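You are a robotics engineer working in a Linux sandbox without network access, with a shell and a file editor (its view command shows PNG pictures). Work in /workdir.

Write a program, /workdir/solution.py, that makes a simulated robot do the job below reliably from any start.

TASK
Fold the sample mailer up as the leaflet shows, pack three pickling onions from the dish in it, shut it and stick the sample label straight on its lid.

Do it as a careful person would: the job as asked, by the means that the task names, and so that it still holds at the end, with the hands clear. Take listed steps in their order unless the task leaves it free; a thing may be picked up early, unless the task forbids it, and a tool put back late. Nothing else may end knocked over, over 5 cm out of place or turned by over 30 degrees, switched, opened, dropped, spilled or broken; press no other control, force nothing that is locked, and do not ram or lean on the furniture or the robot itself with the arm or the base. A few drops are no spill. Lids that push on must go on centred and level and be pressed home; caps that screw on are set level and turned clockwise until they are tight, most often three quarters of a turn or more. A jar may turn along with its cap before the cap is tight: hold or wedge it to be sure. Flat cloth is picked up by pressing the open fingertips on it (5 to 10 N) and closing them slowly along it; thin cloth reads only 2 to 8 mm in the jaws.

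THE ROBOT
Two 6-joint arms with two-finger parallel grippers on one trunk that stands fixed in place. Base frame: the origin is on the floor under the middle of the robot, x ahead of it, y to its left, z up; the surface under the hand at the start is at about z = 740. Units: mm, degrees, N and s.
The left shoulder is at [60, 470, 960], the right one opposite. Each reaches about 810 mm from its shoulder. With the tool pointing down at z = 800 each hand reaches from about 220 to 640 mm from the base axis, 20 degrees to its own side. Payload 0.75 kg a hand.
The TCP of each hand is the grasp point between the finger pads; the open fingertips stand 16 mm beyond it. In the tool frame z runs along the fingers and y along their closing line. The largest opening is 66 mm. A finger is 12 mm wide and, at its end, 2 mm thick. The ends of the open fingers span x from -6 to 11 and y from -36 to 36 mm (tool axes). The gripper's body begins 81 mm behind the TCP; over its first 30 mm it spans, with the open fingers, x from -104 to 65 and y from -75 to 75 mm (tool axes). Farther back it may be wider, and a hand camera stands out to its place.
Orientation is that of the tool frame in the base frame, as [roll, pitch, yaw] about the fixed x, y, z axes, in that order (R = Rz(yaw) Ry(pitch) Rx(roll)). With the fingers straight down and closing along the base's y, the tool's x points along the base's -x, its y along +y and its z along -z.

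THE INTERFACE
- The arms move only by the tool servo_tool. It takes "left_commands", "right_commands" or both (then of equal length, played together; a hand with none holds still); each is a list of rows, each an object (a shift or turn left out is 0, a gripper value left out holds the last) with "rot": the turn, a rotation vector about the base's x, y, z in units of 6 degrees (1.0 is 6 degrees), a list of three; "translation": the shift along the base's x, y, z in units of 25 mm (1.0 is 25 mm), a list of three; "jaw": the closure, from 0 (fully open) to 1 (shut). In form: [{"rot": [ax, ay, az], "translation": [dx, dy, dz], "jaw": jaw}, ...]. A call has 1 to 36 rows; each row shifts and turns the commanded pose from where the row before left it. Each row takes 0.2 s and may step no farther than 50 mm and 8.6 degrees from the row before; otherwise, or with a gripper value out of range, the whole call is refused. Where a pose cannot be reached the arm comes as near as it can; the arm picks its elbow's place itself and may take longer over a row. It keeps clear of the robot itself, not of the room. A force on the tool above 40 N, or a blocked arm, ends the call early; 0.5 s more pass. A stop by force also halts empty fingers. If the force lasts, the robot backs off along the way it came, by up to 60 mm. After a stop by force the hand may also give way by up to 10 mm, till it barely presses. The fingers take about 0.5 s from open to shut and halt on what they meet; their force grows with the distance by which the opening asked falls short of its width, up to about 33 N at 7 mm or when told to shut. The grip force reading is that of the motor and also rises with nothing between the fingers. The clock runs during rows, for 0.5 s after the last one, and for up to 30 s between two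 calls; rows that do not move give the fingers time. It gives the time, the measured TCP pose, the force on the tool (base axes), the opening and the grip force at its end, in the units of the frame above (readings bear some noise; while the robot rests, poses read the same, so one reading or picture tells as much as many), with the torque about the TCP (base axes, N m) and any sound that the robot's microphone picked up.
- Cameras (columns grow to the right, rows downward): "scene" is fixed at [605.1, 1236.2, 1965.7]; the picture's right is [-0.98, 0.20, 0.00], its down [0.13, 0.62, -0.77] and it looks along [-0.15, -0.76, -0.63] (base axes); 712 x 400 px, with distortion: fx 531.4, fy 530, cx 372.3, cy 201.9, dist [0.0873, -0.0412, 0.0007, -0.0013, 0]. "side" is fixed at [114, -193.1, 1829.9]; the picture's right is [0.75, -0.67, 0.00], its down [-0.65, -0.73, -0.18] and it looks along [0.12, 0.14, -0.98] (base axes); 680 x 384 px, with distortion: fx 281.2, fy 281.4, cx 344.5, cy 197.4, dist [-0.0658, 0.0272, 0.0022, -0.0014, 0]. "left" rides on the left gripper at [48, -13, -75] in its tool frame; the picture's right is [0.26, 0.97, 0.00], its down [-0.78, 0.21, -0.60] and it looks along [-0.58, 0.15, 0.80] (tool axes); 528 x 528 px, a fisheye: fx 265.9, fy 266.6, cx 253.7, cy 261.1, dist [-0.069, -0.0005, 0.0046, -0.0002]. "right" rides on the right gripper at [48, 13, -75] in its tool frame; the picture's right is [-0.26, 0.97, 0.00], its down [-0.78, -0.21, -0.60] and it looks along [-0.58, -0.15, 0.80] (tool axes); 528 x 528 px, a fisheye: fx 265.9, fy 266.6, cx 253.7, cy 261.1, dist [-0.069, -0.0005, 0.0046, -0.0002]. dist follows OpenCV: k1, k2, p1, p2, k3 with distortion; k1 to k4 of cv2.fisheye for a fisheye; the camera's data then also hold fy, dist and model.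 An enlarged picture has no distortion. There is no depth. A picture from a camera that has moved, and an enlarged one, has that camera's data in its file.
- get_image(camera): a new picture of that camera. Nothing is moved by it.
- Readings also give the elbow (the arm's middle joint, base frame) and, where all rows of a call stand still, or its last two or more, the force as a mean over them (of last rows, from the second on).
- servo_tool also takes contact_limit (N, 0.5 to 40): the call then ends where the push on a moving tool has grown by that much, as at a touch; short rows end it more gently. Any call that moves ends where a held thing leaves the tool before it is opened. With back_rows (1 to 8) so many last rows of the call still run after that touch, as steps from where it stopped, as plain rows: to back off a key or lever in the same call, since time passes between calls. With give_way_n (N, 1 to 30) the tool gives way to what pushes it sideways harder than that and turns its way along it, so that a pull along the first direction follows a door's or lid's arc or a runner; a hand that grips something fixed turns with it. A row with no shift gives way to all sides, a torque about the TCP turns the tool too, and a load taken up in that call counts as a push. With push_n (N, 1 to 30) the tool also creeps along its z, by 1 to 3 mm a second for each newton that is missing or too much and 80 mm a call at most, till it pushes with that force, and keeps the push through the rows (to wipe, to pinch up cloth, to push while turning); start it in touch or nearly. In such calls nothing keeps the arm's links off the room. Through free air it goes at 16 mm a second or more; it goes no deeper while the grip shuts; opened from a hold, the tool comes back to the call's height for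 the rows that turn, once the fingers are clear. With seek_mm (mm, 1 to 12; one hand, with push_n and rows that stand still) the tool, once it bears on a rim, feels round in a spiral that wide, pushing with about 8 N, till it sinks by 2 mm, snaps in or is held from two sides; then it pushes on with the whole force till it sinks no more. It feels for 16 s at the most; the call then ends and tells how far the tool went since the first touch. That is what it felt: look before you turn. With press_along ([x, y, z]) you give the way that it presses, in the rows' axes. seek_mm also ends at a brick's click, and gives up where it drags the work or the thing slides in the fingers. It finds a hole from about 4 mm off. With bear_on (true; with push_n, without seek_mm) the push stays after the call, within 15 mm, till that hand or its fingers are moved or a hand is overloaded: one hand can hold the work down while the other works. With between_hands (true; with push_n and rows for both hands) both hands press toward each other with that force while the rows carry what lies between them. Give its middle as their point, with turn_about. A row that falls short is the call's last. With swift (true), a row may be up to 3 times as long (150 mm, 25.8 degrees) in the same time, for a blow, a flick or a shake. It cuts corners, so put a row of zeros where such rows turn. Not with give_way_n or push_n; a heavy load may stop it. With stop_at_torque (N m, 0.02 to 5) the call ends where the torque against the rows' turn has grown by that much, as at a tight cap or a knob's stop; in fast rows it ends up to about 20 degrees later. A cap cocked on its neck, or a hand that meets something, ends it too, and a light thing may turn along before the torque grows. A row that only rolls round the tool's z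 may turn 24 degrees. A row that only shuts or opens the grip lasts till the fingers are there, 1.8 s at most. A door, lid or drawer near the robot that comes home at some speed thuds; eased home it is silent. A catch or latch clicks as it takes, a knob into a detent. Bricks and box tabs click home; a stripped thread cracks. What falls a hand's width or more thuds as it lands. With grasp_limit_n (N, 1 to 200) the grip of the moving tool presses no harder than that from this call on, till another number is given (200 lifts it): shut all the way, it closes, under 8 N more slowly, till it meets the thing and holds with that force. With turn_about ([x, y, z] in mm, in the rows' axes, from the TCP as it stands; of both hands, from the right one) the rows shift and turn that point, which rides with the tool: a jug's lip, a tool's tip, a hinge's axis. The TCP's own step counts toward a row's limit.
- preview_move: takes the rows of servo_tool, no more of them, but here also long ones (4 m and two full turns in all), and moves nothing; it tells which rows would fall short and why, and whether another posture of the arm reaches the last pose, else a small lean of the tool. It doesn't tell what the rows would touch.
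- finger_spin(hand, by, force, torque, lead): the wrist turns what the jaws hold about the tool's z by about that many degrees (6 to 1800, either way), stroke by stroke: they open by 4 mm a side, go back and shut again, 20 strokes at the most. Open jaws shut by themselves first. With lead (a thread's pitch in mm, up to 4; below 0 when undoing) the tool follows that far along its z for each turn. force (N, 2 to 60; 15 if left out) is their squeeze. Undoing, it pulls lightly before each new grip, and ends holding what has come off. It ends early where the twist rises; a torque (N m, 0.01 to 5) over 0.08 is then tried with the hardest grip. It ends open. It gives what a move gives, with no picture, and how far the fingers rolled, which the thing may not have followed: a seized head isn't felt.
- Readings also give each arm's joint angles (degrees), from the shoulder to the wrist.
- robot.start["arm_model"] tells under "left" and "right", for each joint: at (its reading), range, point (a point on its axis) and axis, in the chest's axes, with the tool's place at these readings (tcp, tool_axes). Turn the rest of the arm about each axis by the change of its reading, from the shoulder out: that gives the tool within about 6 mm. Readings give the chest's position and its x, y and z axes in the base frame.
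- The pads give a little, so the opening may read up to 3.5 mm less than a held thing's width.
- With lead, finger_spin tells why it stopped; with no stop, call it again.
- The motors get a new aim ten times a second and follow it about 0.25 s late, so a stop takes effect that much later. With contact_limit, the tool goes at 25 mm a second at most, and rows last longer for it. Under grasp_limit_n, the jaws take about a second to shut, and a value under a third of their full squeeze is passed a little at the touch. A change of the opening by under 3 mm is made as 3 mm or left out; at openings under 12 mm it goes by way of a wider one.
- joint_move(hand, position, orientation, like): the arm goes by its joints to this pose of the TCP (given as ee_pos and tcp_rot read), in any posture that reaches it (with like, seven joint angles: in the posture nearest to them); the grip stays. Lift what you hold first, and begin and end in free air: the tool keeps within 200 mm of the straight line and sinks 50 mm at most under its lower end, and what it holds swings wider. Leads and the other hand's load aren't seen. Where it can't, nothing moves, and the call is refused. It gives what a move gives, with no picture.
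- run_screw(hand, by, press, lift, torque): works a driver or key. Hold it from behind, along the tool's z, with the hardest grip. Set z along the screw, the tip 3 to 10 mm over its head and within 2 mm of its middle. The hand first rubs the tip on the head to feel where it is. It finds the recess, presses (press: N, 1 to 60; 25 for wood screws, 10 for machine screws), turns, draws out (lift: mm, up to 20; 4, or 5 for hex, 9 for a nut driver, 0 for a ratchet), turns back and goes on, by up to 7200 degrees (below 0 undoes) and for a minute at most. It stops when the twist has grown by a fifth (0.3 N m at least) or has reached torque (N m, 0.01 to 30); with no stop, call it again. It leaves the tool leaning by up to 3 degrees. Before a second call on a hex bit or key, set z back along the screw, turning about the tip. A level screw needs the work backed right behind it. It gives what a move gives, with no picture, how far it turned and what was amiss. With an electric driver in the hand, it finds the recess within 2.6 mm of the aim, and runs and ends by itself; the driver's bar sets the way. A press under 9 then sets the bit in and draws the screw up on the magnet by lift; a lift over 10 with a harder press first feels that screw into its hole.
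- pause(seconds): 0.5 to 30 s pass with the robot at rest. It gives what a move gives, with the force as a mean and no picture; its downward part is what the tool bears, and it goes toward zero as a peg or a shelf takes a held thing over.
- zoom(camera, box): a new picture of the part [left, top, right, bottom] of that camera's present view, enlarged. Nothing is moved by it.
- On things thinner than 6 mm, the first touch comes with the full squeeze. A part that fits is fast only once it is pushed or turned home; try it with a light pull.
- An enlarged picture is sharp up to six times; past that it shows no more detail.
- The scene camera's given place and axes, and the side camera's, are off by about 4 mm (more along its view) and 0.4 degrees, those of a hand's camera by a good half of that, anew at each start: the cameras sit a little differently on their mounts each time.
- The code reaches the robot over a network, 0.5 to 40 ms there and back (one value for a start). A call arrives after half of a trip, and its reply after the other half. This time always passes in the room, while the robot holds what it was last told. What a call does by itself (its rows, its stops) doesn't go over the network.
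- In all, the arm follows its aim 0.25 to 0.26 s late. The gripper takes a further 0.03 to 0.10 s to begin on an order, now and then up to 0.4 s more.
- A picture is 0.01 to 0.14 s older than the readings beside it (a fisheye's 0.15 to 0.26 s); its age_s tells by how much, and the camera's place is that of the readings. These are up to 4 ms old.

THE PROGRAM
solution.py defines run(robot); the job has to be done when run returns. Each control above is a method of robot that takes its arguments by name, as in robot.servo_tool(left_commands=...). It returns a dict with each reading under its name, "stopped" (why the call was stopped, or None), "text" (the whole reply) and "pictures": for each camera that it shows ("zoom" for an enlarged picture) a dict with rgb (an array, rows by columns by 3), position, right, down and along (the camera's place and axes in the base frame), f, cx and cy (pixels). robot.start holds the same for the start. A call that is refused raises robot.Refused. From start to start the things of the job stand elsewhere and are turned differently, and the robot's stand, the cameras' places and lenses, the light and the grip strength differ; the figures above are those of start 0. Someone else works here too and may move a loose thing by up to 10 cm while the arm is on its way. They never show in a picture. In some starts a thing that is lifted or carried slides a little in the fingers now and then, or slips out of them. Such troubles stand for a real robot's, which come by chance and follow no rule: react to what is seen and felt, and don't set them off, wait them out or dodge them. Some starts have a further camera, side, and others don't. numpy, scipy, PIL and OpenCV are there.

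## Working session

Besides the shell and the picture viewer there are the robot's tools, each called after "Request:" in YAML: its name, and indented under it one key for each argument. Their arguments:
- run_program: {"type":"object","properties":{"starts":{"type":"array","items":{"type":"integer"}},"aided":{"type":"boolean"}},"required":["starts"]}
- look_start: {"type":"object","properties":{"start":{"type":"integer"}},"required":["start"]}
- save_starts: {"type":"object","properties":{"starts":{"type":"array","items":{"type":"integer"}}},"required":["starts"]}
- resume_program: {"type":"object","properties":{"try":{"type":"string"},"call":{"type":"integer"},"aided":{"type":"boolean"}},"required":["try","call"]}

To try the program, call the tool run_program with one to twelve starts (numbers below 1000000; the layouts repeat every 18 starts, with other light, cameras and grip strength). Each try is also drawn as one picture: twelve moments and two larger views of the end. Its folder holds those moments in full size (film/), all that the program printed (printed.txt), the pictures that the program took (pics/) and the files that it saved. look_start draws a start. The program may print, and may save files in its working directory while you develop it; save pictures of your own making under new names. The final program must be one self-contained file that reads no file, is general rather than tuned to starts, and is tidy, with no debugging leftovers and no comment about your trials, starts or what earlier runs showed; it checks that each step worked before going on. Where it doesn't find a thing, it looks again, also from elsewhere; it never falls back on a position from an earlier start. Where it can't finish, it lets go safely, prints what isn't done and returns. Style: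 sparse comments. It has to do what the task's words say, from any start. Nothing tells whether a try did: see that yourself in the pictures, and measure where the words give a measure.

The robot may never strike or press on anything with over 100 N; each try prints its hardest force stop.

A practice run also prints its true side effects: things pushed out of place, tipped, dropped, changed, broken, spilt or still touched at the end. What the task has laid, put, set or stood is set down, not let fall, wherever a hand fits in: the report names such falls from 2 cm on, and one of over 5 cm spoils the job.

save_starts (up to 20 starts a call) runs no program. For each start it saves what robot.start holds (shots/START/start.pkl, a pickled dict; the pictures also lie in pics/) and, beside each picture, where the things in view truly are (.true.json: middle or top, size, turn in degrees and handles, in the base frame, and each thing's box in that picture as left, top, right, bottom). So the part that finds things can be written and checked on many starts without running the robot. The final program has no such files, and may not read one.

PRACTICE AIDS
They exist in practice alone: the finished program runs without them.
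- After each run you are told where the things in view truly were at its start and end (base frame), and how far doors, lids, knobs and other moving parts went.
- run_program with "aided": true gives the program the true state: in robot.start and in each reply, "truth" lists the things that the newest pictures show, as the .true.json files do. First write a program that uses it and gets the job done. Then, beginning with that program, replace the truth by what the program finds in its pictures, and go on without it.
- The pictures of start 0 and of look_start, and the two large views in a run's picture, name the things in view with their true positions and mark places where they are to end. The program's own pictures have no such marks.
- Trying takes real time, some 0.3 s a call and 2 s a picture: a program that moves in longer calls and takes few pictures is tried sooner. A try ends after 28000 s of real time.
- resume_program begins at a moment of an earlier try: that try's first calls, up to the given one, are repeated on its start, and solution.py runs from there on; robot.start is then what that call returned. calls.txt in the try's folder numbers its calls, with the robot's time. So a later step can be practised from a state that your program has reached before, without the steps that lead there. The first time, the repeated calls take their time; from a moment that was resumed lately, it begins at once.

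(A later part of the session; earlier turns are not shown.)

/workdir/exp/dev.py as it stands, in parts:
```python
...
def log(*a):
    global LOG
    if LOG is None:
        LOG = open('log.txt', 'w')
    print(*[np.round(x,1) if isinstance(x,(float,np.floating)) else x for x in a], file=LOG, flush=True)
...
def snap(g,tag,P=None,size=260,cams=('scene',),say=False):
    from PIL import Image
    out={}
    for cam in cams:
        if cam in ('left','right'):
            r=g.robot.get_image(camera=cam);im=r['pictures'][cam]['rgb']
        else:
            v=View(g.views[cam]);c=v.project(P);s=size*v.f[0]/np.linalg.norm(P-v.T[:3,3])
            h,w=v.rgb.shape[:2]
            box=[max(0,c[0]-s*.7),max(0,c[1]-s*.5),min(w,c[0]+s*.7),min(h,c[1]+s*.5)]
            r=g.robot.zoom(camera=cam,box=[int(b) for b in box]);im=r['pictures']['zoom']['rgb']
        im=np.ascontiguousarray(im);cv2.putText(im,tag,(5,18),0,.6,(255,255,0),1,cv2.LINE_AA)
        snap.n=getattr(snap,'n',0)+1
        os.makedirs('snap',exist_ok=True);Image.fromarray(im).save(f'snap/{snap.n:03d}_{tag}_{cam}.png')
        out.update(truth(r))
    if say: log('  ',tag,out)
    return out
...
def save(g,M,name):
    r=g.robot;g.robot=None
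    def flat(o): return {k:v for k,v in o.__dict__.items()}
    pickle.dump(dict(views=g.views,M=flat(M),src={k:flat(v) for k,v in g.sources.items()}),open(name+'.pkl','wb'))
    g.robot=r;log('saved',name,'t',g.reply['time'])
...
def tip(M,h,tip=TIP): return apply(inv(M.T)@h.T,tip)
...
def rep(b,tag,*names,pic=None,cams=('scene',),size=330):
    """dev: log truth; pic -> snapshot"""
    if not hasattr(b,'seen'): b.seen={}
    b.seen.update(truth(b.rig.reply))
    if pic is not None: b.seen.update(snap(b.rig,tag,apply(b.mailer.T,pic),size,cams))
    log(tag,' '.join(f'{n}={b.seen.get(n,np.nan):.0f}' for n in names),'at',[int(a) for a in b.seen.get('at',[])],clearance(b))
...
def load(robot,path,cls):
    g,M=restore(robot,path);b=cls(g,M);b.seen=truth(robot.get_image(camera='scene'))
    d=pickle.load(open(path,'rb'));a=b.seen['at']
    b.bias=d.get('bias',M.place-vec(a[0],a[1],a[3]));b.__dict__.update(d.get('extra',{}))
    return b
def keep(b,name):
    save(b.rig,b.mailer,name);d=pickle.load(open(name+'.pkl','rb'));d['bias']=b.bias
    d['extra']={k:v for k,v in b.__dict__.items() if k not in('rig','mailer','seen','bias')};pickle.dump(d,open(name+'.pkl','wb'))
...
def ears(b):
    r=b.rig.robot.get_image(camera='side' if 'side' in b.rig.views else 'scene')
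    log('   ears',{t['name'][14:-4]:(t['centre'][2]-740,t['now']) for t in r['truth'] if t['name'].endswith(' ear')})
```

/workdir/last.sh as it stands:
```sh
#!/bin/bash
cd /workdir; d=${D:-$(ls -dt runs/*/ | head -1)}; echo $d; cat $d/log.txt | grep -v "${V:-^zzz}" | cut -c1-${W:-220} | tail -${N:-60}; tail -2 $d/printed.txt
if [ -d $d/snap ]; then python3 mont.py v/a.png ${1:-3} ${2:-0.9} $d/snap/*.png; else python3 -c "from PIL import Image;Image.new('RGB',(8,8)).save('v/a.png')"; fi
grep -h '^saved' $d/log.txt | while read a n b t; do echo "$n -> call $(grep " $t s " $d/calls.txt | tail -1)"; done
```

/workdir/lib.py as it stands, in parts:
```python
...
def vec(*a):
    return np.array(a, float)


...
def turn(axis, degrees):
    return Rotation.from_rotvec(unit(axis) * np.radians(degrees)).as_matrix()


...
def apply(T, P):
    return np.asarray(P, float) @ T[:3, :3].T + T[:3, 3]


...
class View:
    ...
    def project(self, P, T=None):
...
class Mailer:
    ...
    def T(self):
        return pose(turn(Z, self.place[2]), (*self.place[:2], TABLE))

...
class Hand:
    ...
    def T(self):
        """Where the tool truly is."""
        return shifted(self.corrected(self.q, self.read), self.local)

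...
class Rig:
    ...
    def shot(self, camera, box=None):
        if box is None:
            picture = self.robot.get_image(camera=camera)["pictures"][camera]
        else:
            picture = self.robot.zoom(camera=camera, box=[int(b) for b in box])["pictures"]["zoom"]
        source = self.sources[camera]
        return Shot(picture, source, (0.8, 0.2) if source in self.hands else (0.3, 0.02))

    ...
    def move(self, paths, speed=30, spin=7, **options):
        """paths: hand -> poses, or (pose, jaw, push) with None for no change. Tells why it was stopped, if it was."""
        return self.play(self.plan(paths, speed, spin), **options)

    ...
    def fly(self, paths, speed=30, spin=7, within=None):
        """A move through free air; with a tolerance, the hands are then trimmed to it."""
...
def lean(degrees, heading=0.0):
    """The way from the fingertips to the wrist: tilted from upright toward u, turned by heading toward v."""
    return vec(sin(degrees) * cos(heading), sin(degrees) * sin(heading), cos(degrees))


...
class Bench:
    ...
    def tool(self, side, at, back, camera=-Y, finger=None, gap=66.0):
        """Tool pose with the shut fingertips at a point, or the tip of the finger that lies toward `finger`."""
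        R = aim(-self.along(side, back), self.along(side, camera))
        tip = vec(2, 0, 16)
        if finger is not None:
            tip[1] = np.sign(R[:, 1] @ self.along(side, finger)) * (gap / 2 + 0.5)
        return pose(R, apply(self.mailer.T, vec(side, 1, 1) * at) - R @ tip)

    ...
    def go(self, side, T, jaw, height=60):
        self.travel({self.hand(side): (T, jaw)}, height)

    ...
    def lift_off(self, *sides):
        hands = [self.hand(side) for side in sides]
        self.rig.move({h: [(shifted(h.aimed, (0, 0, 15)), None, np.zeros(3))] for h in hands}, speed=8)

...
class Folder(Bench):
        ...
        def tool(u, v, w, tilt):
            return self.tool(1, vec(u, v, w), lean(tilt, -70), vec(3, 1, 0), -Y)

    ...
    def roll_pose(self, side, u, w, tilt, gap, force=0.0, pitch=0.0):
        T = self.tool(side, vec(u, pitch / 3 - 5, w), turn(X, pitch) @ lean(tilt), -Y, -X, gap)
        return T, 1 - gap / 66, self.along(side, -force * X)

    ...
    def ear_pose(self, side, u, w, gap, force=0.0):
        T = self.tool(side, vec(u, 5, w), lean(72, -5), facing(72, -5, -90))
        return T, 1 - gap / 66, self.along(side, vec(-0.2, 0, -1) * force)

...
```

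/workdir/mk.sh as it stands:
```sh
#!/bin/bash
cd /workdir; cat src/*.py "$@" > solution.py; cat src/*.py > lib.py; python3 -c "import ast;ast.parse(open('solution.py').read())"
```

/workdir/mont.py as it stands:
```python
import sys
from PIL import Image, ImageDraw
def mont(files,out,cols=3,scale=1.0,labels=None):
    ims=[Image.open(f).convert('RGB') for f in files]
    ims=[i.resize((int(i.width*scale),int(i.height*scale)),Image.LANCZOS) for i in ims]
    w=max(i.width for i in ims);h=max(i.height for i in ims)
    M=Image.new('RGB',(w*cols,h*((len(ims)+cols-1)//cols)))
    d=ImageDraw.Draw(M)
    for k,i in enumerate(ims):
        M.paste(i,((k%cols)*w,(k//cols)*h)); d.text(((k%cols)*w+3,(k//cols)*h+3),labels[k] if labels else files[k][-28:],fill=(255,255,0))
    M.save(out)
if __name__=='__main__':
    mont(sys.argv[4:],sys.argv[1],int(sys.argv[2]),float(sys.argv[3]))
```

```bash
cd /workdir && cat src/a_head.py src/c_model.py src/e_arm.py src/f_rig.py
```

```text
"""Fold the sample mailer, pack three onions in it, shut it and label it."""
import cv2
import numpy as np
from scipy import ndimage
from scipy.optimize import least_squares
from scipy.spatial.transform import Rotation, Slerp

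TABLE = 740.0
X, Y, Z = np.eye(3)


class Failed(Exception):
    pass


class OutOfReach(Failed):
    pass


def vec(*a):
    return np.array(a, float)


def unit(v):
    v = np.asarray(v, float)
    return v / np.linalg.norm(v)


def turn(axis, degrees):
    return Rotation.from_rotvec(unit(axis) * np.radians(degrees)).as_matrix()


def rotvec(R):
    return np.degrees(Rotation.from_matrix(R).as_rotvec())


def from_rotvec(v):
    return Rotation.from_rotvec(np.radians(v)).as_matrix()


def pose(R=np.eye(3), p=(0, 0, 0)):
    T = np.eye(4)
    T[:3, :3], T[:3, 3] = R, p
    return T


def apply(T, P):
    return np.asarray(P, float) @ T[:3, :3].T + T[:3, 3]


def inv(T):
    return pose(T[:3, :3].T, -T[:3, :3].T @ T[:3, 3])


def wrap(a):
    return (a + 180) % 360 - 180


def sin(a):
    return np.sin(np.radians(a))


def cos(a):
    return np.cos(np.radians(a))


def aim(z, x):
    """Tool axes with the fingers along z and the camera's side toward x."""
    z = unit(z)
    x = unit(x - np.dot(x, z) * z)
    return np.column_stack([x, np.cross(z, x), z])


CARD = 3.0


def blank_panels():
    """Panels of the flat blank: parent, a point on the crease, the way out, outline."""
    def both(half):
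        return half + [(-u, v) for u, v in half[::-1]]

    notch = [(10 * cos(a), -121.4 + 10 * sin(a)) for a in (0, 30, 60, 89)]
    panels = {
        "base": (None, (0, 0), (0, 1), both([(98.3, -56.5), (98.3, 56.5)])),
        "front": ("base", (0, -56.5), (0, -1), both(notch[::-1] + [(95, -121.4), (95, -56.5)])),
        "back": ("base", (0, 56.5), (0, 1), both([(95, 56.5), (95, 121.4)])),
        "lid": ("back", (0, 121.4), (0, 1), both([(87.3, 121.4), (87.3, 231.2)])),
        "tuck": ("lid", (0, 231.2), (0, 1), both(
            [(82.3, 231.2), (82.3, 268), (80.3, 277), (76, 283), (70, 287.5), (62, 289.3)])),
    }
    ear = [(95, 58.8), (143.5, 58.8), (147, 62), (147, 103), (123.5, 117.6), (95, 119)]
    wing = [(87.3, 123), (101.7, 126.7), (113.3, 133.7), (123.3, 143), (135, 156.3),
            (142.5, 170), (142.5, 203.5), (87.3, 223.3)]
    for s, side in ((1, "R"), (-1, "L")):
        for name, parent, u, outline in (
                ("outer", "base", 98.3, [(98.3, -57.7), (163.2, -57.7), (163.2, 57.7), (98.3, 57.7)]),
                ("top", "outer" + side, 163.2, [(163.2, -54), (170.1, -53.6), (170.1, 53.6), (163.2, 54)]),
                ("inner", "top" + side, 170.1, [(170.1, -53.6), (234.3, -50.7), (234.3, 50.7), (170.1, 53.6)]),
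                ("backear", "back", 95, ear),
                ("frontear", "front", 95, [(a, -b) for a, b in ear[::-1]]),
                ("wing", "lid", 87.3, wing)):
            panels[name + side] = (parent, (s * u, 0), (s, 0), [(s * a, b) for a, b in outline[::s]])
    return panels


PANELS = blank_panels()
CREASES = list(PANELS)[1:]


def panel_frames(angles):
    """Where each panel lies in the mailer's frame (u right, v back, w up from the table)."""
    frames = {"base": pose(p=(0, 0, CARD / 2))}
    for name in CREASES:
        parent, at, out, _ = PANELS[name]
        c, s = cos(angles.get(name, 0)), sin(angles.get(name, 0))
        d, p = vec(*out, 0), vec(*at, 0)
        R = np.eye(3) + (c - 1) * (np.outer(d, d) + np.outer(Z, Z)) + s * (np.outer(Z, d) - np.outer(d, Z))
        frames[name] = frames[parent] @ pose(R, p - R @ p)
    return frames


def in_outline(name, q, margin=0.0):
    mask = OUTLINE_DEPTH[name]
    i = np.clip(np.rint(q[..., 1] + 130).astype(int), 0, mask.shape[0] - 1)
    j = np.clip(np.rint(q[..., 0] + 245).astype(int), 0, mask.shape[1] - 1)
    return mask[i, j] > margin


def outline_depth(outline):
    mask = np.zeros((430, 490), np.uint8)
    cv2.fillPoly(mask, [np.rint((np.array(outline) + (245, 130)) * 16).astype(np.int32)], 1, shift=4)
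    return (ndimage.distance_transform_edt(mask) - ndimage.distance_transform_edt(1 - mask)).astype(np.float32)


OUTLINE_DEPTH = {name: outline_depth(p[3]) for name, p in PANELS.items()}


def edge_points(step=5.0):
    """Points along the panels' borders: panel, place, outward normal, and the panel beyond, if any."""
    rows = []
    for k, (name, (parent, _, _, outline)) in enumerate(PANELS.items()):
        outline = np.array(outline, float)
        joined = [n for n, p in PANELS.items() if p[0] == name or n == parent]
        for a, b in zip(outline, np.roll(outline, -1, 0)):
            length = np.linalg.norm(b - a)
            if length < 4.5:
                continue
            n = vec(b[1] - a[1], a[0] - b[0]) / length
            count = max(1, int(length / step))
            for t in (np.arange(count) + 0.5) / count:
                p = a + t * (b - a)
                beyond = [list(PANELS).index(m) for m in joined if in_outline(m, p + 2 * n)]
                rows.append((k, *p, 0, *n, 0, beyond[0] if beyond else -1))
    rows = np.array(rows)
    return rows[:, 0].astype(int), rows[:, 1:4], rows[:, 4:7], rows[:, 7].astype(int)


EDGE_PANEL, EDGE_AT, EDGE_OUT, EDGE_BEYOND = edge_points()


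JOINTS = (0, 1, 3, 4, 5, 6)
STIFFNESS = vec(1.3, 4.0, 4.5, 0.7, 2.6, 0.15)  # N m a degree


class FixedCamera:
    """A room camera's error of place and aim."""

    def __init__(self):
        self.errors = np.zeros(6)
        self.spread = np.diag(np.repeat([5.0, 0.4], 3) ** 2)

    def state(self):
        return None

    def camera(self, given, state):
        T = shifted(given, self.errors)
        return T, T[:3, 3], np.eye(6)


class Hand:
    """One arm: its readings, its last command, and the model of where it truly is."""

    def __init__(self, name, start):
        self.name, self.side = name, 1 if name == "left" else -1
        model = start["arm_model"][name]
        chest = vec(*start["chest position"])
        self.at = np.array(model["at"])[list(JOINTS)]
        self.range = np.array(model["range"])[list(JOINTS)]
        self.points = np.array(model["point"])[list(JOINTS)] + chest
        self.axes = np.array([unit(model["axis"][j]) for j in JOINTS])
        axes = Rotation.from_matrix(np.array(model["tool_axes"]).T).as_matrix()
        self.home = pose(axes, model["tcp"] + chest)
        self.update(start)
        self.jaw, self.push = 0.0, np.zeros(3)
        self.goal, self.bend, self.lean = self.q.copy(), np.zeros(6), np.zeros(6)
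        # A joint rests short of its command: by its play in the way it last went, and by its sag.
        self.lag = vec(0.18, 0.7, 0.4, 0.16, 0.18, 0.12, 0.66, 0.53, 0.38, 0.38, 0.2, 0.7, 0.4)
        self.lag_spread = np.diag(np.r_[2, 2, 3, 0.8, 0.5, 0.2, 0.03 + 0.12 * self.lag] ** 2)
        self.command = self.chain(self.q + self.lag_terms(self.q) @ self.lag)[0]
        # Joint offsets, then the shift and turn of the camera on its mount.
        self.errors = np.zeros(12)
        self.spread = np.diag(vec(0.6, 0.8, 0.8, 2.5, 2.5, 3.5, 2.5, 2.5, 2.5, 0.25, 0.25, 0.25) ** 2)
        self.local = np.zeros(6)

    def update(self, reply):
        n = self.name
        R = Rotation.from_euler("xyz", reply[n + "_tcp_rot"], degrees=True).as_matrix()
        self.read = pose(R, reply[n + "_ee_pos"])
        self.q = np.array(reply[n + "_joint angles"], float)[list(JOINTS)]
        self.force = vec(*reply[n + "_ft_force"])
        self.width = reply[n + "_gripper_width"]

    def lag_terms(self, q):
        T, axes, points = self.chain(q)
        weight = T[:3, 3] - 120 * T[:3, 2]
        levers = ((1, (weight - points[1]) / 400), (2, (weight - points[2]) / 300),
                  (1, (points[2] - points[1]) / 300), (3, T[:3, 2]), (4, T[:3, 2]))
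        A = np.hstack([np.diag(self.lean), np.zeros((6, 7))])
        for k, (j, lever) in enumerate(levers):
            A[j, 6 + k] = axes[j] @ np.cross(lever, Z)
        for j in (1, 2):
            A[j, 10 + j] = self.lean[j] * (abs(A[j, 5 + j]) - 1)
        return A

    def learn_lag(self, drift):
        """Refines the lag, and where the command really lies, from a hand at rest in free air."""
        J, P = self.jacobian(self.q)[1], self.lag_spread
        P[:3, :3] += np.eye(3) * drift ** 2
        H = np.hstack([-np.eye(6), J @ self.lag_terms(self.q)])
        H[3:, 3:6] = -self.read[:3, :3]
        noise = J @ np.diag((0.25 + self.lag[:6] * (1 - np.abs(self.lean))) ** 2) @ J.T + 0.01 * np.eye(6)
        gain = P @ H.T @ np.linalg.inv(H @ P @ H.T + noise)
        step = gain @ (difference(self.command, self.read) - H[:, 6:] @ self.lag)
        self.lag_spread = P - gain @ H @ P
        self.lag = self.lag + step[6:]
        self.command = shifted(self.command, np.r_[step[:3], self.read[:3, :3] @ step[3:6]])

    def chain(self, q):
        """Tool pose, and each joint's axis and point, at these joint angles."""
        T, axes, points = np.eye(4), [], []
        turns = Rotation.from_rotvec(self.axes * np.radians(q - self.at)[:, None]).as_matrix()
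        for R, a, p in zip(turns, self.axes, self.points):
            axes.append(T[:3, :3] @ a)
            points.append(apply(T, p))
            T = T @ pose(R, p - R @ p)
        return T @ self.home, np.array(axes), np.array(points)

    def jacobian(self, q):
        T, axes, points = self.chain(q)
        return T, np.vstack([np.radians(np.cross(axes, T[:3, 3] - points)).T, axes.T])

    def state(self):
        return self.q.copy(), self.read.copy()

    def corrected(self, q, read):
        return self.chain(q + self.errors[:6])[0] @ inv(self.chain(q)[0]) @ read

    def camera(self, given, state):
        """True camera pose, the TCP, and how both change with each calibration error."""
        tool = self.corrected(*state)
        T = tool @ shifted(np.eye(4), self.errors[6:]) @ inv(state[1]) @ given
        J = self.jacobian(state[0] + self.errors[:6])[1]
        return T, tool[:3, 3], np.hstack([J, np.kron(np.eye(2), tool[:3, :3])])

    @property
    def T(self):
        """Where the tool truly is."""
        return shifted(self.corrected(self.q, self.read), self.local)

    @property
    def aimed(self):
        """Where the tool is meant to be."""
        return shifted(self.chain(self.goal + self.errors[:6])[0], self.local)

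    def deflection(self, q, force):
        return np.degrees(self.jacobian(q)[1][:3].T @ force) / 1000 / STIFFNESS

    def solve(self, target, q, offset=0.0):
        """Joint angles near q that give this pose, and by how much they miss it."""
        scale = vec(1, 1, 1, 3, 3, 3)
        for _ in range(30):
            T, J = self.jacobian(q)
            e = difference(target, T) * scale
            if np.abs(e).max() < 0.05:
                break
            J = J * scale[:, None]
            step = np.linalg.solve(J.T @ J + 0.01 * np.eye(6), J.T @ e)
            q = np.clip(q + step / max(1, np.abs(step).max() / 15), *(self.range.T + [[3], [-3]] + offset))
        return q, np.abs(e).max()

    def posture(self, target):
        """Joint angles for a pose, with the elbow up and the wrist bent down."""
        for roll in (0, 110, -110):
            q, miss = self.solve(shifted(target, -self.local), vec(40, 20, 80, 0, 70, roll), self.errors[:6])
            if miss < 1.5 and q[4] > 0:
                return q - self.errors[:6]
        raise OutOfReach(f"the {self.name} hand can't reach {np.round(target[:3, 3])}")


def difference(A, B):
    return np.r_[A[:3, 3] - B[:3, 3], rotvec(A[:3, :3] @ B[:3, :3].T)]


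def shifted(T, d):
    d = np.asarray(d, float)
    R = T[:3, :3] if len(d) == 3 else from_rotvec(d[3:]) @ T[:3, :3]
    return pose(R, T[:3, 3] + d[:3])


def between(A, B, t):
    return shifted(A, difference(B, A) * t)


class Rig:
    """Both arms and the cameras; poses given to it are true ones in the base frame."""

    def __init__(self, robot):
        self.robot = robot
        self.left, self.right = Hand("left", robot.start), Hand("right", robot.start)
        self.hands = (self.left, self.right)
        self.sources = {name: FixedCamera() for name in robot.start["pictures"]}
        self.sources.update(left=self.left, right=self.right)
        self.reply = robot.start

    def take(self, reply):
        self.reply = reply
        for hand in self.hands:
            hand.update(reply)
        return reply

    def wait(self, seconds=0.5):
        self.take(self.robot.pause(seconds=seconds))

    def shot(self, camera, box=None):
        if box is None:
            picture = self.robot.get_image(camera=camera)["pictures"][camera]
        else:
            picture = self.robot.zoom(camera=camera, box=[int(b) for b in box])["pictures"]["zoom"]
        source = self.sources[camera]
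        return Shot(picture, source, (0.8, 0.2) if source in self.hands else (0.3, 0.02))

    def plan(self, paths, speed, spin):
        """Joint angles, jaw values and pushes, row by row, for paths played in step."""
        rows = {hand: [] for hand in paths}
        q = {h: h.goal + h.errors[:6] for h in paths}
        here = {h: (h.aimed, h.jaw, h.push) for h in paths}
        for k in range(max(len(path) for path in paths.values())):
            goal = {}
            for hand, path in paths.items():
                step = path[min(k, len(path) - 1)]
                step = step if isinstance(step, tuple) else (step,)
                goal[hand] = [old if new is None else new for new, old in zip(step + (None, None), here[hand])]
            count = 1
            for hand in paths:
                d = difference(goal[hand][0], here[hand][0])
                count = max(count, np.linalg.norm(d[:3]) / speed, np.linalg.norm(d[3:]) / spin,
                            np.linalg.norm(goal[hand][2] - here[hand][2]) / 4)
            count = int(np.ceil(count - 1e-3))
            for hand in paths:
                (A, _, a), (B, jaw, b) = here[hand], goal[hand]
                for t in np.arange(1, count + 1) / count:
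                    target = shifted(between(A, B, t), -hand.local)
                    q[hand], miss = hand.solve(target, q[hand], hand.errors[:6])
                    if miss > 1.5:
                        raise OutOfReach(f"the {hand.name} hand can't reach {np.round(target[:3, 3])} ({np.round(q[hand])})")
                    rows[hand].append((q[hand] - hand.errors[:6], jaw, a + (b - a) * t))
            here = goal
        return rows

    def play(self, rows, **options):
        for first in range(0, len(next(iter(rows.values()))), 36):
            commands = {}
            for hand, path in rows.items():
                commands[hand.name + "_commands"] = steps = []
                for q, hand.jaw, hand.push in path[first:first + 36]:
                    bend = hand.deflection(q, hand.push)
                    hand.lean = np.clip(hand.lean + (q + bend - hand.goal - hand.bend) / 0.15, -1, 1)
                    hand.goal, hand.bend = q, bend
                    d = difference(hand.chain(q + bend + hand.lag_terms(q) @ hand.lag)[0], hand.command)
                    d /= max(1, np.linalg.norm(d[:3]) / 49, np.linalg.norm(d[3:]) / 8.5)
                    hand.command = shifted(hand.command, d)
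                    steps.append({"translation": (d[:3] / 25).tolist(), "rot": (d[3:] / 6).tolist(),
                                  "jaw": float(hand.jaw)})
            reply = self.take(self.robot.servo_tool(**commands, **options))
            if reply["stopped"]:
                log("STOP", reply["stopped"])
                for hand in self.hands:
                    hand.command, hand.goal, hand.push = hand.read.copy(), hand.q.copy(), np.zeros(3)
                    hand.lag_spread[:6, :6] += np.diag([10, 10, 10, 2, 2, 2]) ** 2
                return reply["stopped"]
        return None

    def move(self, paths, speed=30, spin=7, **options):
        """paths: hand -> poses, or (pose, jaw, push) with None for no change. Tells why it was stopped, if it was."""
        return self.play(self.plan(paths, speed, spin), **options)

    def swing(self, goals):
        """Takes each hand to its (joint angles, jaw) by the joints, so that the wrist rolls the way it can."""
        count = 1
        for hand, (q, _) in goals.items():
            poses = [hand.chain(p)[0] for p in np.linspace(hand.goal, q, 9)]
            d = np.array([difference(A, B) for A, B in zip(poses, poses[1:])]) * 8
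            count = max(count, *np.linalg.norm(d[:, :3], axis=1) / 32, *np.linalg.norm(d[:, 3:], axis=1) / 7.5)
        rows = {h: [(p, jaw, np.zeros(3)) for p in np.linspace(h.goal, q, int(count) + 2)[1:]]
                for h, (q, jaw) in goals.items()}
        if stopped := self.play(rows):
            raise Failed(f"a hand met something on its way: {stopped}")

    def fly(self, paths, speed=30, spin=7, within=None):
        """A move through free air; with a tolerance, the hands are then trimmed to it."""
        rows = self.plan(paths, speed, spin)
        stopped = self.play({hand: path + path[-1:] for hand, path in rows.items()})
        for attempt in range(5):
            if stopped:
                raise Failed(f"a hand met something on its way: {stopped}")
            for hand in rows:
                hand.learn_lag(0.2 if attempt == 0 else 1.0)
            rows = {h: [(h.goal, h.jaw, h.push)] * 2 for h in rows
                    if within and attempt < 4 and np.linalg.norm(difference(h.aimed, h.T)[:3]) > within}
            if not rows:
                return
            for hand in rows:
                off = hand.goal - hand.q
                hand.lean = np.where(np.abs(off) > 0.12, np.sign(off), hand.lean)
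            stopped = self.play(rows)
```

```bash
cd /workdir && cat src/b_cam.py src/d_fit.py; cat runs/068_start7/log.txt; tail -5 runs/068_start7/calls.txt; python3 - <<'E'
import json
d=json.load(open('shots/7/pics/000_scene.true.json')) if __import__('os').path.exists('shots/7/pics/000_scene.true.json') else None
print(json.dumps(d)[:2500] if d else __import__('os').listdir('shots/7'))
E
```

```text
class View:
    """A picture with its camera."""

    def __init__(self, picture):
        self.rgb = picture["rgb"]
        axes = np.column_stack([picture["right"], picture["down"], picture["along"]])
        self.T = pose(Rotation.from_matrix(axes).as_matrix(), picture["position"])
        self.f = vec(picture["f"], picture.get("fy", picture["f"]))
        self.c = vec(picture["cx"], picture["cy"])
        self.k = picture.get("dist")
        self.fisheye = picture.get("model") == "fisheye"

    def project(self, P, T=None):
        q = apply(inv(self.T if T is None else T), P)
        x, y, z = q[..., 0], q[..., 1], q[..., 2]
        k = self.k
        if self.fisheye:
            r = np.hypot(x, y) + 1e-9
            t = np.minimum(np.arctan2(r, z), 1.6)
            s = t * t
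            g = t * (1 + s * (k[0] + s * (k[1] + s * (k[2] + s * k[3])))) / r
            u, v = x * g, y * g
        else:
            z = np.maximum(z, 1e-3)
            u, v = np.clip(x / z, -1.8, 1.8), np.clip(y / z, -1.8, 1.8)
            if k is not None:
                s = u * u + v * v
                g = 1 + np.minimum(s, 2) * (k[0] + np.minimum(s, 2) * k[1])
                u, v = (u * g + 2 * k[2] * u * v + k[3] * (s + 2 * u * u),
                        v * g + k[2] * (s + 2 * v * v) + 2 * k[3] * u * v)
        return np.stack([u, v], -1) * self.f + self.c

    def rays(self, pixels, T=None):
        q = (np.asarray(pixels, float).reshape(-1, 2) - self.c) / self.f
        if self.fisheye:
            k, d = self.k, np.linalg.norm(q, axis=1) + 1e-9
            t = d.copy()
            for _ in range(12):
                s = t * t
                t = d / (1 + s * (k[0] + s * (k[1] + s * (k[2] + s * k[3]))))
            r = np.column_stack([q * (np.sin(t) / d)[:, None], np.cos(t)])
        else:
            if self.k is not None:
                q = cv2.undistortPoints(q[:, None], np.eye(3), np.array(self.k, float))[:, 0]
            r = np.column_stack([q, np.ones(len(q))])
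            r /= np.linalg.norm(r, axis=1)[:, None]
        return r @ (self.T if T is None else T)[:3, :3].T

    def on_level(self, pixels, z):
        r, o = self.rays(pixels), self.T[:3, 3]
        return o + r * ((z - o[2]) / r[:, 2])[:, None]

    def inside(self, uv, margin=3):
        h, w = self.rgb.shape[:2]
        ok = (uv[..., 0] > margin) & (uv[..., 0] < w - 1 - margin)
        ok &= (uv[..., 1] > margin) & (uv[..., 1] < h - 1 - margin)
        if self.fisheye:
            ok &= np.linalg.norm((uv - self.c) / self.f, axis=-1) < 0.98
        return ok


def sample(image, uv):
    uv = np.asarray(uv, np.float32)
    flat = uv.reshape(-1, uv.shape[-2], 2)
    out = cv2.remap(image, flat[..., 0], flat[..., 1], cv2.INTER_LINEAR)
    return out.reshape(uv.shape[:-1] + image.shape[2:])


class Shot(View):
    """A view prepared for finding card in it, with what is known of its camera's error."""

    def __init__(self, picture, source=None, sigma=(0.7, 0.2)):
        super().__init__(picture)
        self.given, self.source, self.sigma = self.T, source, np.repeat(sigma, 3)
        self.state = source.state() if source else None
        self.place()
        self.balance()

    def place(self):
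        """Puts the camera where the calibration of its source says."""
        self.start, self.pivot, self.basis = self.given, self.given[:3, 3], None
        if self.source:
            self.start, self.pivot, self.basis = self.source.camera(self.given, self.state)
        self.T, self.error = self.start, np.zeros(6)

    def balance(self):
        grid = np.mgrid[190:620:8, -480:480:8, TABLE:TABLE + 1].reshape(3, -1).T
        uv = self.project(grid)
        rgb = cv2.GaussianBlur(self.rgb.astype(np.float32), (0, 0), 0.7)
        seen = sample(rgb, uv[None])[0][self.inside(uv)]
        if len(seen) < 30:
            seen = rgb[::8, ::8].reshape(-1, 3)
        seen = seen[seen[:, 2] >= np.percentile(seen[:, 2], 97) * 0.75]
        self.colour = c = rgb / np.maximum(np.median(seen, 0), 1)
        self.light = c.mean(2)
        self.warm = c[..., 0] - c[..., 2]
        soft = cv2.GaussianBlur(c, (0, 0), 0.8)
        self.ratio = 2 * (soft[..., 0] - soft[..., 2]) / (soft[..., 0] + soft[..., 2] + 0.08)
        self.card = np.clip((self.ratio - 0.2) / 0.16, 0, 1)
        self.clear = (1 - self.card) * np.clip((self.light - 0.33) / 0.12, 0, 1)

    def moved(self, error):
        R = from_rotvec(error[3:])
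        return pose(R, self.pivot + error[:3] - R @ self.pivot) @ self.start


class Mailer:
    """Where the mailer stands and how far each crease is folded."""

    def __init__(self, x, y, yaw, angles=None):
        self.place = vec(x, y, yaw)
        self.angles = dict.fromkeys(CREASES, 0.0)
        self.angles.update(angles or {})

    def copy(self):
        return Mailer(*self.place, self.angles)

    @property
    def T(self):
        return pose(turn(Z, self.place[2]), (*self.place[:2], TABLE))

    def frames(self):
        T = self.T
        return np.array([T @ F for F in panel_frames(self.angles).values()])


def first_hit(frames, origin, points, skip):
    """For each line of sight, the nearest panel crossed and how far along (1 is at the point)."""
    near, which = np.full(len(points), np.inf), np.full(len(points), -1)
    for k, name in enumerate(PANELS):
        to_panel = inv(frames[k])
        o = apply(to_panel, origin)
        d = apply(to_panel, points) - o
        t = -o[2] / np.where(np.abs(d[:, 2]) < 1e-9, 1e-9, d[:, 2])
        hit = (t > 0) & (t < near) & (skip != k) & in_outline(name, o + d * t[:, None])
        near[hit], which[hit] = t[hit], k
    return near, which


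def visible_edges(shot, frames):
    """Model edges in view: panel, point on it, pixel, pixel normal, whether on the outline."""
    eye = shot.T[:3, 3]
    facing = np.einsum("ki,ki->k", frames[:, :3, 2], eye - frames[:, :3, 3])
    F = frames[EDGE_PANEL]
    local = EDGE_AT + np.outer(np.sign(facing)[EDGE_PANEL] * CARD / 2, Z)
    crease = EDGE_BEYOND >= 0
    local[crease] += EDGE_OUT[crease] * 1.0
    P = np.einsum("kij,kj->ki", F[:, :3, :3], local) + F[:, :3, 3]
    out = np.einsum("kij,kj->ki", F[:, :3, :3], EDGE_OUT)
    along = np.cross(F[:, :3, 2], out)
    uv = shot.project(P)
    t = shot.project(P + along * 0.5) - uv
    n = np.column_stack([t[:, 1], -t[:, 0]]) / (np.linalg.norm(t, axis=1)[:, None] + 1e-9)
    spread = np.einsum("ki,ki->k", n, shot.project(P + out) - uv)
    n *= np.sign(spread)[:, None]
    distance = np.linalg.norm(P - eye, axis=1)
    near, _ = first_hit(frames, eye, P - out * 2, EDGE_PANEL)
    ok = shot.inside(uv, 6) & ((1 - near) * distance < 4) & (np.abs(spread) > 0.1)
    ok &= np.abs(facing[EDGE_PANEL]) / distance > 0.12
    beside = eye + shot.rays(uv + n * 5) * distance[:, None]
    near, behind = first_hit(frames, eye, beside, EDGE_PANEL)
    near2, _ = first_hit(frames, eye, eye + shot.rays(uv + n * 2.5) * distance[:, None], EDGE_PANEL)
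    outline = (behind < 0) & ~np.isfinite(near2)
    bent = np.einsum("ki,ki->k", F[:, :3, 2], frames[behind][:, :3, 2]) < 0.9
    gap = np.abs(np.einsum("ki,ki->k", frames[behind][:, :3, 2], P - frames[behind][:, :3, 3]))
    inner = (behind >= 0) & ((gap > 7) | (crease & bent & (behind == EDGE_BEYOND)))
    outline &= ~crease | (np.einsum("ki,ki->k", F[:, :3, 2], frames[EDGE_BEYOND][:, :3, 2]) < 0.9)
    ok &= outline | inner
    return EDGE_PANEL[ok], local[ok], uv[ok], n[ok], outline[ok]


def find_edges(shot, uv, n, outline, reach):
    """How far along each normal the edge shows in the picture, and how surely."""
    d = np.arange(-reach - 7, reach + 8)
    side = np.column_stack([-n[:, 1], n[:, 0]])
    line = uv[:, None] + n[:, None] * d[None, :, None]
    valid = shot.inside(line, 1)
    stack = np.dstack([shot.card, shot.clear, shot.warm, np.log(shot.colour[..., 0] + 0.05)])
    profile = sum(sample(stack, line + side[:, None] * k) for k in (-1.5, 0, 1.5)) / 3
    card, clear, warm, red = np.moveaxis(profile, -1, 0)

    def window(a, first, last):
        return sum(np.roll(a, -k, 1) for k in range(first, last + 1)) / (last - first + 1)

    fall = (np.roll(warm, 1, 1) - np.roll(warm, -1, 1)) / (window(warm, -4, -2).clip(0.03) + 0.02)
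    rim = window(card * valid, -4, -2) * window(clear * valid, 3, 5) * np.clip(fall, 0, 1) / 0.4
    step = np.abs(np.roll(red, 1, 1) - np.roll(red, -1, 1))
    fold = window(card * valid, -5, -2) * window(card * valid, 2, 5) * np.clip(step / 0.16, 0, 1.5) * 0.7
    score = np.where(outline[:, None], rim, fold)[:, 6:-6]
    d = d[6:-6]
    best = np.argmax(np.minimum(score[:, 1:-1], 1) * (1 - 0.5 * (d[1:-1] / (reach + 1.0)) ** 2)
                     + 0.01 * score[:, 1:-1], 1) + 1
    k = np.arange(len(uv))
    for _ in range(2):
        best = np.clip(best + np.argmax([score[k, best + j] for j in (-1, 0, 1)], 0) - 1, 1, len(d) - 2)
    a, b, c = score[k, best - 1], score[k, best], score[k, best + 1]
    shift = np.clip(0.5 * (c - a) / np.maximum(2 * b - a - c, 1e-6), -0.5, 0.5)
    weight = np.clip((b - 0.25) / 0.35, 0, 1) * np.where(outline, 1, 0.5)
    return d[best] + shift, weight


def fit(mailer, shots, place_sigma=(5, 5, 2), free=None, reaches=(24, 14, 8, 4, 3), learn=False):
    """Moves the model and the cameras till the edges match. free: crease -> doubt in degrees."""
    free = free or {}
    names = list(free)
    count = 3 + len(names)
    prior = np.r_[mailer.place, [mailer.angles[c] for c in names], np.zeros(6 * len(shots))]
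    sigma = np.concatenate([place_sigma, list(free.values())] + [s.sigma for s in shots])
    spread = np.diag(sigma ** 2.0)
    bases = {}
    for i, shot in enumerate(shots):
        if shot.source:
            B = bases.setdefault(shot.source, np.zeros((len(sigma), shot.basis.shape[1])))
            B[count + 6 * i:count + 6 * i + 6] = shot.basis
    for source, B in bases.items():
        spread += B @ source.spread @ B.T
    stiffness = np.linalg.inv(spread)
    x = np.concatenate([prior[:count]] + [s.error for s in shots])

    def model(x):
        return Mailer(*x[:3], {**mailer.angles, **dict(zip(names, x[3:count]))})

    def world(frames, panel, local):
        F = frames[panel]
        return np.einsum("kij,kj->ki", F[:, :3, :3], local) + F[:, :3, 3]

    for reach in reaches:
        frames = model(x).frames()
        nudged = [model(x + 0.05 * e).frames() for e in np.eye(len(x))[:count]]
        rows = []
        for i, shot in enumerate(shots):
            mine = slice(count + 6 * i, count + 6 * i + 6)
            shot.T = shot.moved(x[mine])
            panel, local, uv, n, outline = visible_edges(shot, frames)
            shot.matches = None
            if not len(uv):
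                continue
            d, w = find_edges(shot, uv, n, outline, reach)
            J = np.zeros((len(uv), len(x)))
            for j in range(count):
                J[:, j] = np.sum(n * (shot.project(world(nudged[j], panel, local)) - uv), 1) / 0.05
            P = world(frames, panel, local)
            for j, e in enumerate(np.eye(6)):
                J[:, mine.start + j] = np.sum(n * (shot.project(P, shot.moved(x[mine] + 0.05 * e)) - uv), 1) / 0.05
            shot.matches = (uv, n, d, w, outline, panel)
            rows.append((J, d, w))
        if not rows:
            break
        J, d, w = (np.concatenate(a) for a in zip(*rows))
        step = np.zeros(len(x))
        for scale in (0.6, 0.4, 0.25, 0.25):
            scale = max(reach * scale, 1.0)
            W = w / (1 + ((d - J @ step) / scale) ** 2) ** 2 / (9 + 2 * scale ** 2)
            H = J.T @ (J * W[:, None]) + stiffness
            step = np.linalg.solve(H, J.T @ (W * d) + stiffness @ (prior - x))
        x = x + step
    found = model(x)
    found.doubt = dict(zip(["x", "y", "yaw"] + names, np.sqrt(np.diag(np.linalg.inv(H))))) if rows else {}
    found.support = float(np.sum(w * (np.abs(d - J @ step) < 1.5))) if rows else 0.0
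    found.cost = float((x - prior) @ stiffness @ (x - prior))
    for i, shot in enumerate(shots):
        shot.error = x[count + 6 * i:count + 6 * i + 6]
        shot.T = shot.moved(shot.error)
    if learn and rows:
        for source, B in bases.items():
            gain = source.spread @ B.T @ stiffness
            source.errors = source.errors + gain @ (x - prior)
            source.spread = source.spread - gain @ (spread - np.linalg.inv(H)) @ gain.T
    return found

up outerL=90 topL=49 innerL=123 at [412, -31, 742, -82, 1] 
     15.5 0.7 w 27.2 [ 2.7 -3.1 -5.2] []
pinch 10 outerL=90 topL=55 innerL=123 at [412, -31, 743, -82, 1] 
     9.2 13.1 w 29.8 [ 3.9 -7.5 -6.4] []
down 14 outerL=90 topL=59 innerL=120 at [412, -31, 741, -82, 0] 
     8.9 12.2 w 23.8 [-0.8  3.3 18.2] []
down 22 outerL=90 topL=60 innerL=120 at [411, -30, 741, -82, 0] 
     8.9 12.8 w 10.4 [ 5.1 -6.4 19.8] []
down 24 outerL=90 topL=60 innerL=119 at [411, -29, 741, -82, 0] 
     8.9 12.0 w 5.4 [-0.8  3.7 25.8] []
up outerL=90 topL=54 innerL=118 at [411, -29, 742, -82, 0] 
     15.9 0.5 w 23.8 [ 1.  -2.3 -7.5] []
pinch 5 outerL=90 topL=54 innerL=122 at [411, -29, 742, -82, 1] 
     11.8 3.1 w 27.3 [ 2.9 -6.3 -7.3] []
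down 14 outerL=90 topL=60 innerL=120 at [411, -29, 741, -82, 0] 
     8.9 5.1 w 16.7 [ 3.7 -3.1 10.3] []
down 22 outerL=90 topL=60 innerL=119 at [409, -28, 741, -81, 0] 
     9.2 5.6 w 5.6 [ 5.  -6.8 16.8] []
down 24 outerL=90 topL=60 innerL=119 at [409, -28, 741, -81, 0] 
     9.2 5.1 w 5.4 [ 0.4  0.6 24.6] []
up outerL=90 topL=54 innerL=120 at [410, -29, 742, -82, 0] 
     14.1 2.6 w 25.4 [ 2.3 -4.2 -6.5] []
pinch 15 outerL=90 topL=58 innerL=122 at [411, -29, 742, -82, 1] 
     8.1 17.7 w 30.0 [ 4.7 -5.8 -5.5] []
down 14 outerL=90 topL=60 innerL=120 at [411, -29, 741, -82, 0] 
     8.1 17.7 w 27.8 [-1.4  4.1 24.6] []
down 22 outerL=90 topL=61 innerL=119 at [411, -29, 741, -82, 0] 
     8.9 19.2 w 21.3 [-1.7  6.1 29.8] []
down 24 outerL=90 topL=61 innerL=118 at [411, -29, 741, -82, 0] 
     8.9 19.3 w 12.9 [ 1.9  0.8 30.6] []
STOP stopped in row 2 (left hand): the force on the tool passed its limit at 51 N (the readings are from after the stop); the commanded pose is now the measured one
open outerL=90 topL=56 innerL=121 at [409, -27, 741, -82, 0] 
341 493.2 s servo_tool
342 494.8 s servo_tool
343 495.9 s servo_tool
344 497.0 s servo_tool
345 497.9 s servo_tool
{"time_s": 0.0, "things": [{"name": "sample mailer", "centre": [338.0, -23.0, 741.0], "size": [196.0, 113.0, 3.0], "yaw": -60.0, "tilt": 0, "foot_top_z": [740.0, 743.0], "box": [289, 216, 380, 275]}, {"name": "pickling onion", "centre": [272.0, 278.0, 764.0], "size": [40.0, 42.0, 40.0], "yaw": -90.0, "tilt": 0, "foot_top_z": [744.0, 784.0], "box": [418, 308, 441, 331]}, {"name": "sample mailer inside", "top": [341.0, -21.0, 743.0], "size": [152.0, 86.0], "yaw": -60.0}, {"name": "pickling onion", "centre": [348.0, 272.0, 765.0], "size": [48.0, 41.0, 41.0], "yaw": -90.0, "tilt": 0, "foot_top_z": [744.0, 785.0], "box":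 [382, 324, 408, 347]}, {"name": "pickling onion", "centre": [424.0, 277.0, 763.0], "size": [38.0, 42.0, 38.0], "yaw": -90.0, "tilt": 0, "foot_top_z": [744.0, 782.0], "box": [353, 343, 374, 368]}, {"name": "sample label", "centre": [338.0, -425.0, 815.0], "size": [60.0, 90.0, 0.0], "yaw": -69.0, "tilt": 0, "foot_top_z": [814.0, 816.0], "box": [255, 130, 291, 150]}, {"name": "sample mailer front wall", "centre": [261.0, -67.0, 741.0], "moves": "turns", "axis": [-0.5, 0.87, 0.0], "pivot": [289.0, -51.0, 741.0], "now": 0.0, "shut_open": [90.0, 0.0], "box": [317, 202, 388, 242]}, {"name": "sample mailer right outer wall", "centre": [403.0, -136.0, 741.0], "moves": "turns", "axis": [-0.87, -0.5, 0.0], "pivot": [387.0, -108.0, 741.0], "now": -0.0, "shut_open": [90.0, 0.0], "box": [268, 208, 316, 244]}, {"name": "sample mailer right front ear", "centre": [322.0, -170.0, 741.0], "handles": [[335.0, -185.0, 741.0]], "moves": "turns", "axis": [-0.87, -0.5, 0.0], "pivot": [307.0, -150.0, 741.0], "now": -0.0, "shut_open": [90.0, 0.0], "box": [303, 199, 330, 216]}, {"name": "dish", "centre": [348.0, 277.0, 749.0], "size": [95.0, 245.0, 18.0], "yaw": -90.0, "tilt": 0, "foot_top_z": [740.0, 758.0], "box": [332, 296, 460, 393]}, {"name": "sample mailer right wall top", "centre": [421.0, -167.0, 741.0], "moves": "turns", "axis": [-0.87, -0.5, 0.0], "pivot": [419.0, -164.0, 741.0], "now": 0.0, "shut_open": [90.0, 0.0], "box": [267, 208, 295, 233]}, {"name": "sample mailer left back ear", "centre": [353.0, 125.0, 741.0], "handles": [[340.0, 140.0, 741.0]], "moves": "turns", "axis": [0.87, 0.5, 0.0], "pivot": [368.0, 105.0, 741.0], "now": 0.0, "shut_open": [90.0, 0.0], "box": [341, 275, 374, 299]}, {"name": "sample mailer left lid wing", "centre": [435.0, 162.0, 741.0], "handles": [[432.0,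 188.0, 741.0]], "moves": "turns", "axis": [0.87, 0.5, 0.0], "pivot": [445.0,
```

```bash
cd /workdir && cat >> exp/dev.py <<'E'
def close_up(b,cam,P,half,tag):
    from PIL import Image
    g=b.rig;s=g.shot(cam);P=apply(b.mailer.T,P);c=s.project(P);r=half*s.f[0]/np.linalg.norm(P-s.T[:3,3])
    rr=g.robot.zoom(camera=cam,box=[int(max(0,c[0]-r)),int(max(0,c[1]-r)),int(min(527,c[0]+r)),int(min(527,c[1]+r))]);im=np.ascontiguousarray(rr['pictures']['zoom']['rgb'])
    cv2.putText(im,tag,(5,18),0,.6,(255,255,0),1,cv2.LINE_AA);snap.n=getattr(snap,'n',0)+1
    os.makedirs('snap',exist_ok=True);Image.fromarray(im).save(f'snap/{snap.n:03d}_{tag}_{cam}.png')
def sounds(g): return [l for l in g.reply['text'].split('\n') if 'sound' in l.lower() or 'click' in l]
E
cat > exp/e19.py <<'E'

def run(robot):
    b=load(robot,'/workdir/runs/067_start7/s10.pkl',Folder);g=b.rig;L,R=g.hands
    N=('outerL','topL','innerL')
    def at(w,f,gap=0): return (b.roll_pose(-1,91,w,0,4,0,26)[0],1-gap/66,-f*Z)
    def say(tag):
        rep(b,tag,*N);log('    ',L.width,g.reply.get('left_grasp_force'),'w',tip(b.mailer,L)[2],L.force,sounds(g))
    g.move({L:[at(26,0,16)]*3},speed=4,grasp_limit_n=10);say('up')
    g.move({L:[at(30,0,16)]*2+[at(30,0)]*5},speed=4,grasp_limit_n=10);say('pinch')
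    b.lift_off(1);say('Roff')
    g.fly({R:[b.ear_pose(1,150,110,66)[0]]})
    b.go(1,b.tool(1,vec(75,-15,85),turn(X,26)@lean(22),X),0,120);say('Rthere');ears(b)
    keep(b,'s11')
    close_up(b,'right',(-90,0,25),70,'pinched')
    g.move({L:[at(26,14)]*2},speed=3);say('down')
    close_up(b,'right',(-90,0,25),70,'down')
    close_up(b,'right',(-90,30,5),25,'down')
E
./mk.sh exp/dev.py exp/e19.py
```

```text
(no output)
```

Request:
resume_program:
  try: "067_start7"
  call: 327
  aided: true

```text
start 7: the program ran to its end; ended at 493 s after 23 calls; force stops 0; side effects: ship box right dust is still touched; ship box left side is still touched; ship box left inner is still touched; picture: runs/069_start7/film.png
truly, at the start (base frame, mm): sample mailer middle [338.0, -23.0, 741.0], turned -60.0 degrees; pickling onion middle [272.0, 278.0, 764.0], turned -90.0 degrees; sample mailer inside top [341.0, -21.0, 743.0], turned -60.0 degrees; pickling onion middle [348.0, 272.0, 765.0], turned -90.0 degrees; pickling onion middle [424.0, 277.0, 763.0], turned -90.0 degrees; sample label middle [338.0, -425.0, 815.0], turned -69.0 degrees; sample mailer front wall middle [261.0, -67.0, 741.0], turned to 0.0 degrees (shut 90.0, open 0.0); sample mailer right outer wall middle [403.0, -136.0, 741.0], turned to -0.0 degrees (shut 90.0, open 0.0); sample mailer right front ear middle [322.0, -170.0, 741.0], turned to -0.0 degrees (shut 90.0, open 0.0); dish middle [348.0, 277.0, 749.0], turned -90.0 degrees; sample mailer right wall top middle [421.0, -167.0, 741.0], turned to 0.0 degrees (shut 90.0, open 0.0); sample mailer left back ear middle [353.0, 125.0, 741.0], turned to 0.0 degrees (shut 90.0, open 0.0); sample mailer left lid wing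 middle [435.0, 162.0, 741.0], turned to 0.0 degrees (shut 90.0, open 0.0); sample mailer back wall middle [415.0, 22.0, 741.0], turned to -0.0 degrees (shut 90.0, open 0.0); sample mailer right back ear middle [473.0, -83.0, 741.0], turned to 0.0 degrees (shut 90.0, open 0.0); sample mailer right inner wall middle [439.0, -198.0, 741.0], turned to 0.0 degrees (shut 90.0, open 0.0)
truly, at the end (base frame, mm): sample mailer middle [412.0, -30.0, 741.0], turned -82.0 degrees; pickling onion middle [272.0, 278.0, 764.0], turned -90.0 degrees; sample mailer inside top [416.0, -30.0, 743.0], turned -82.0 degrees; pickling onion middle [348.0, 272.0, 765.0], turned -90.0 degrees; pickling onion middle [424.0, 277.0, 763.0], turned -90.0 degrees; sample label middle [338.0, -425.0, 815.0], turned -69.0 degrees; sample mailer left inner wall middle [399.0, 61.0, 778.0], turned to 119.1 degrees (shut 90.0, open 0.0); sample mailer left outer wall middle [399.0, 67.0, 774.0], turned to 90.4 degrees (shut 90.0, open 0.0); sample mailer left wall top middle [399.0, 64.0, 808.0], turned to 60.5 degrees (shut 90.0, open 0.0); sample mailer left front ear middle [369.0, 60.0, 772.0], turned to 90.0 degrees (shut 90.0, open 0.0); sample mailer left back ear middle [429.0, 68.0, 772.0], turned to 90.0 degrees (shut 90.0, open 0.0); sample mailer right lid wing middle [454.0, -104.0, 861.0], turned to 108.6 degrees (shut 90.0, open 0.0); sample mailer right front ear middle [395.0, -136.0, 772.0], turned to 73.7 degrees (shut 90.0, open 0.0); sample mailer right back ear middle [459.0, -129.0, 772.0], turned to 67.3 degrees (shut 90.0, open 0.0); sample mailer left lid wing middle [451.0, 87.0, 862.0], turned to -1.5 degrees (shut 90.0, open 0.0); sample mailer front wall middle [357.0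, -38.0, 774.0], turned to 91.3 degrees (shut 90.0, open 0.0)
truly, parts that move: sample mailer front wall turns from 90 (shut) to 0 (open) degrees: 0 at the start, 0 to 91.4 on the way, 91.3 at the end; sample mailer right outer wall turns from 90 (shut) to 0 (open) degrees: -0 at the start, -0 to 1.2 on the way, 0.2 at the end; sample mailer right front ear turns from 90 (shut) to 0 (open) degrees: -0 at the start, -0 to 73.9 on the way, 73.7 at the end; sample mailer right wall top turns from 90 (shut) to 0 (open) degrees: 0 at the start, 0 to 0 on the way, 0 at the end; sample mailer left back ear turns from 90 (shut) to 0 (open) degrees: 0 at the start, 0 to 90 on the way, 90 at the end; sample mailer left lid wing turns from 90 (shut) to 0 (open) degrees: 0 at the start, -2.2 to 0 on the way, -1.5 at the end; sample mailer back wall turns from 90 (shut) to 0 (open) degrees: -0 at the start, -0 to 91.3 on the way, 91.2 at the end; sample mailer right back ear turns from 90 (shut) to 0 (open) degrees: 0 at the start, 0 to 80.9 on the way, 67.3 at the end
```

```bash
cd /workdir && W=150 ./last.sh 3 1.0
```

```text
runs/069_start7/
up outerL=90 topL=54 innerL=117 at [411, -31, 742, -82, 1] l:lump-tuck 10 r:rail-wingR 3
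     16.6 0.9 w 26.8 [ 2.  -1.6  0.5] []
pinch outerL=90 topL=56 innerL=122 at [412, -31, 743, -82, 1] l:lump-tuck 9 r:rail-wingR 3
     9.2 8.1 w 30.2 [ 5.7 -9.9 -1. ] []
Roff outerL=90 topL=58 innerL=121 at [412, -33, 747, -82, 0] l:lump-tuck 10 r:rail-wingR 4
     8.1 19.5 w 33.0 [ 1.7 -1.9 -5. ] []
Rthere outerL=90 topL=60 innerL=120 at [413, -31, 748, -83, 2] l:lump-tuck 8
     8.1 19.4 w 35.6 [ 2.2 -0.8 -3.7] []
   ears {'left front': (41.0, 90.0), 'right front': (37.0, 73.7), 'right back': (36.0, 67.3)}
saved s11 t 491.1
down outerL=90 topL=60 innerL=119 at [412, -30, 741, -82, 0] l:lump-tuck 9
     8.1 19.3 w 27.3 [-2.3  3.7 24.7] []
s11 -> call 344 491.1 s get_image
```

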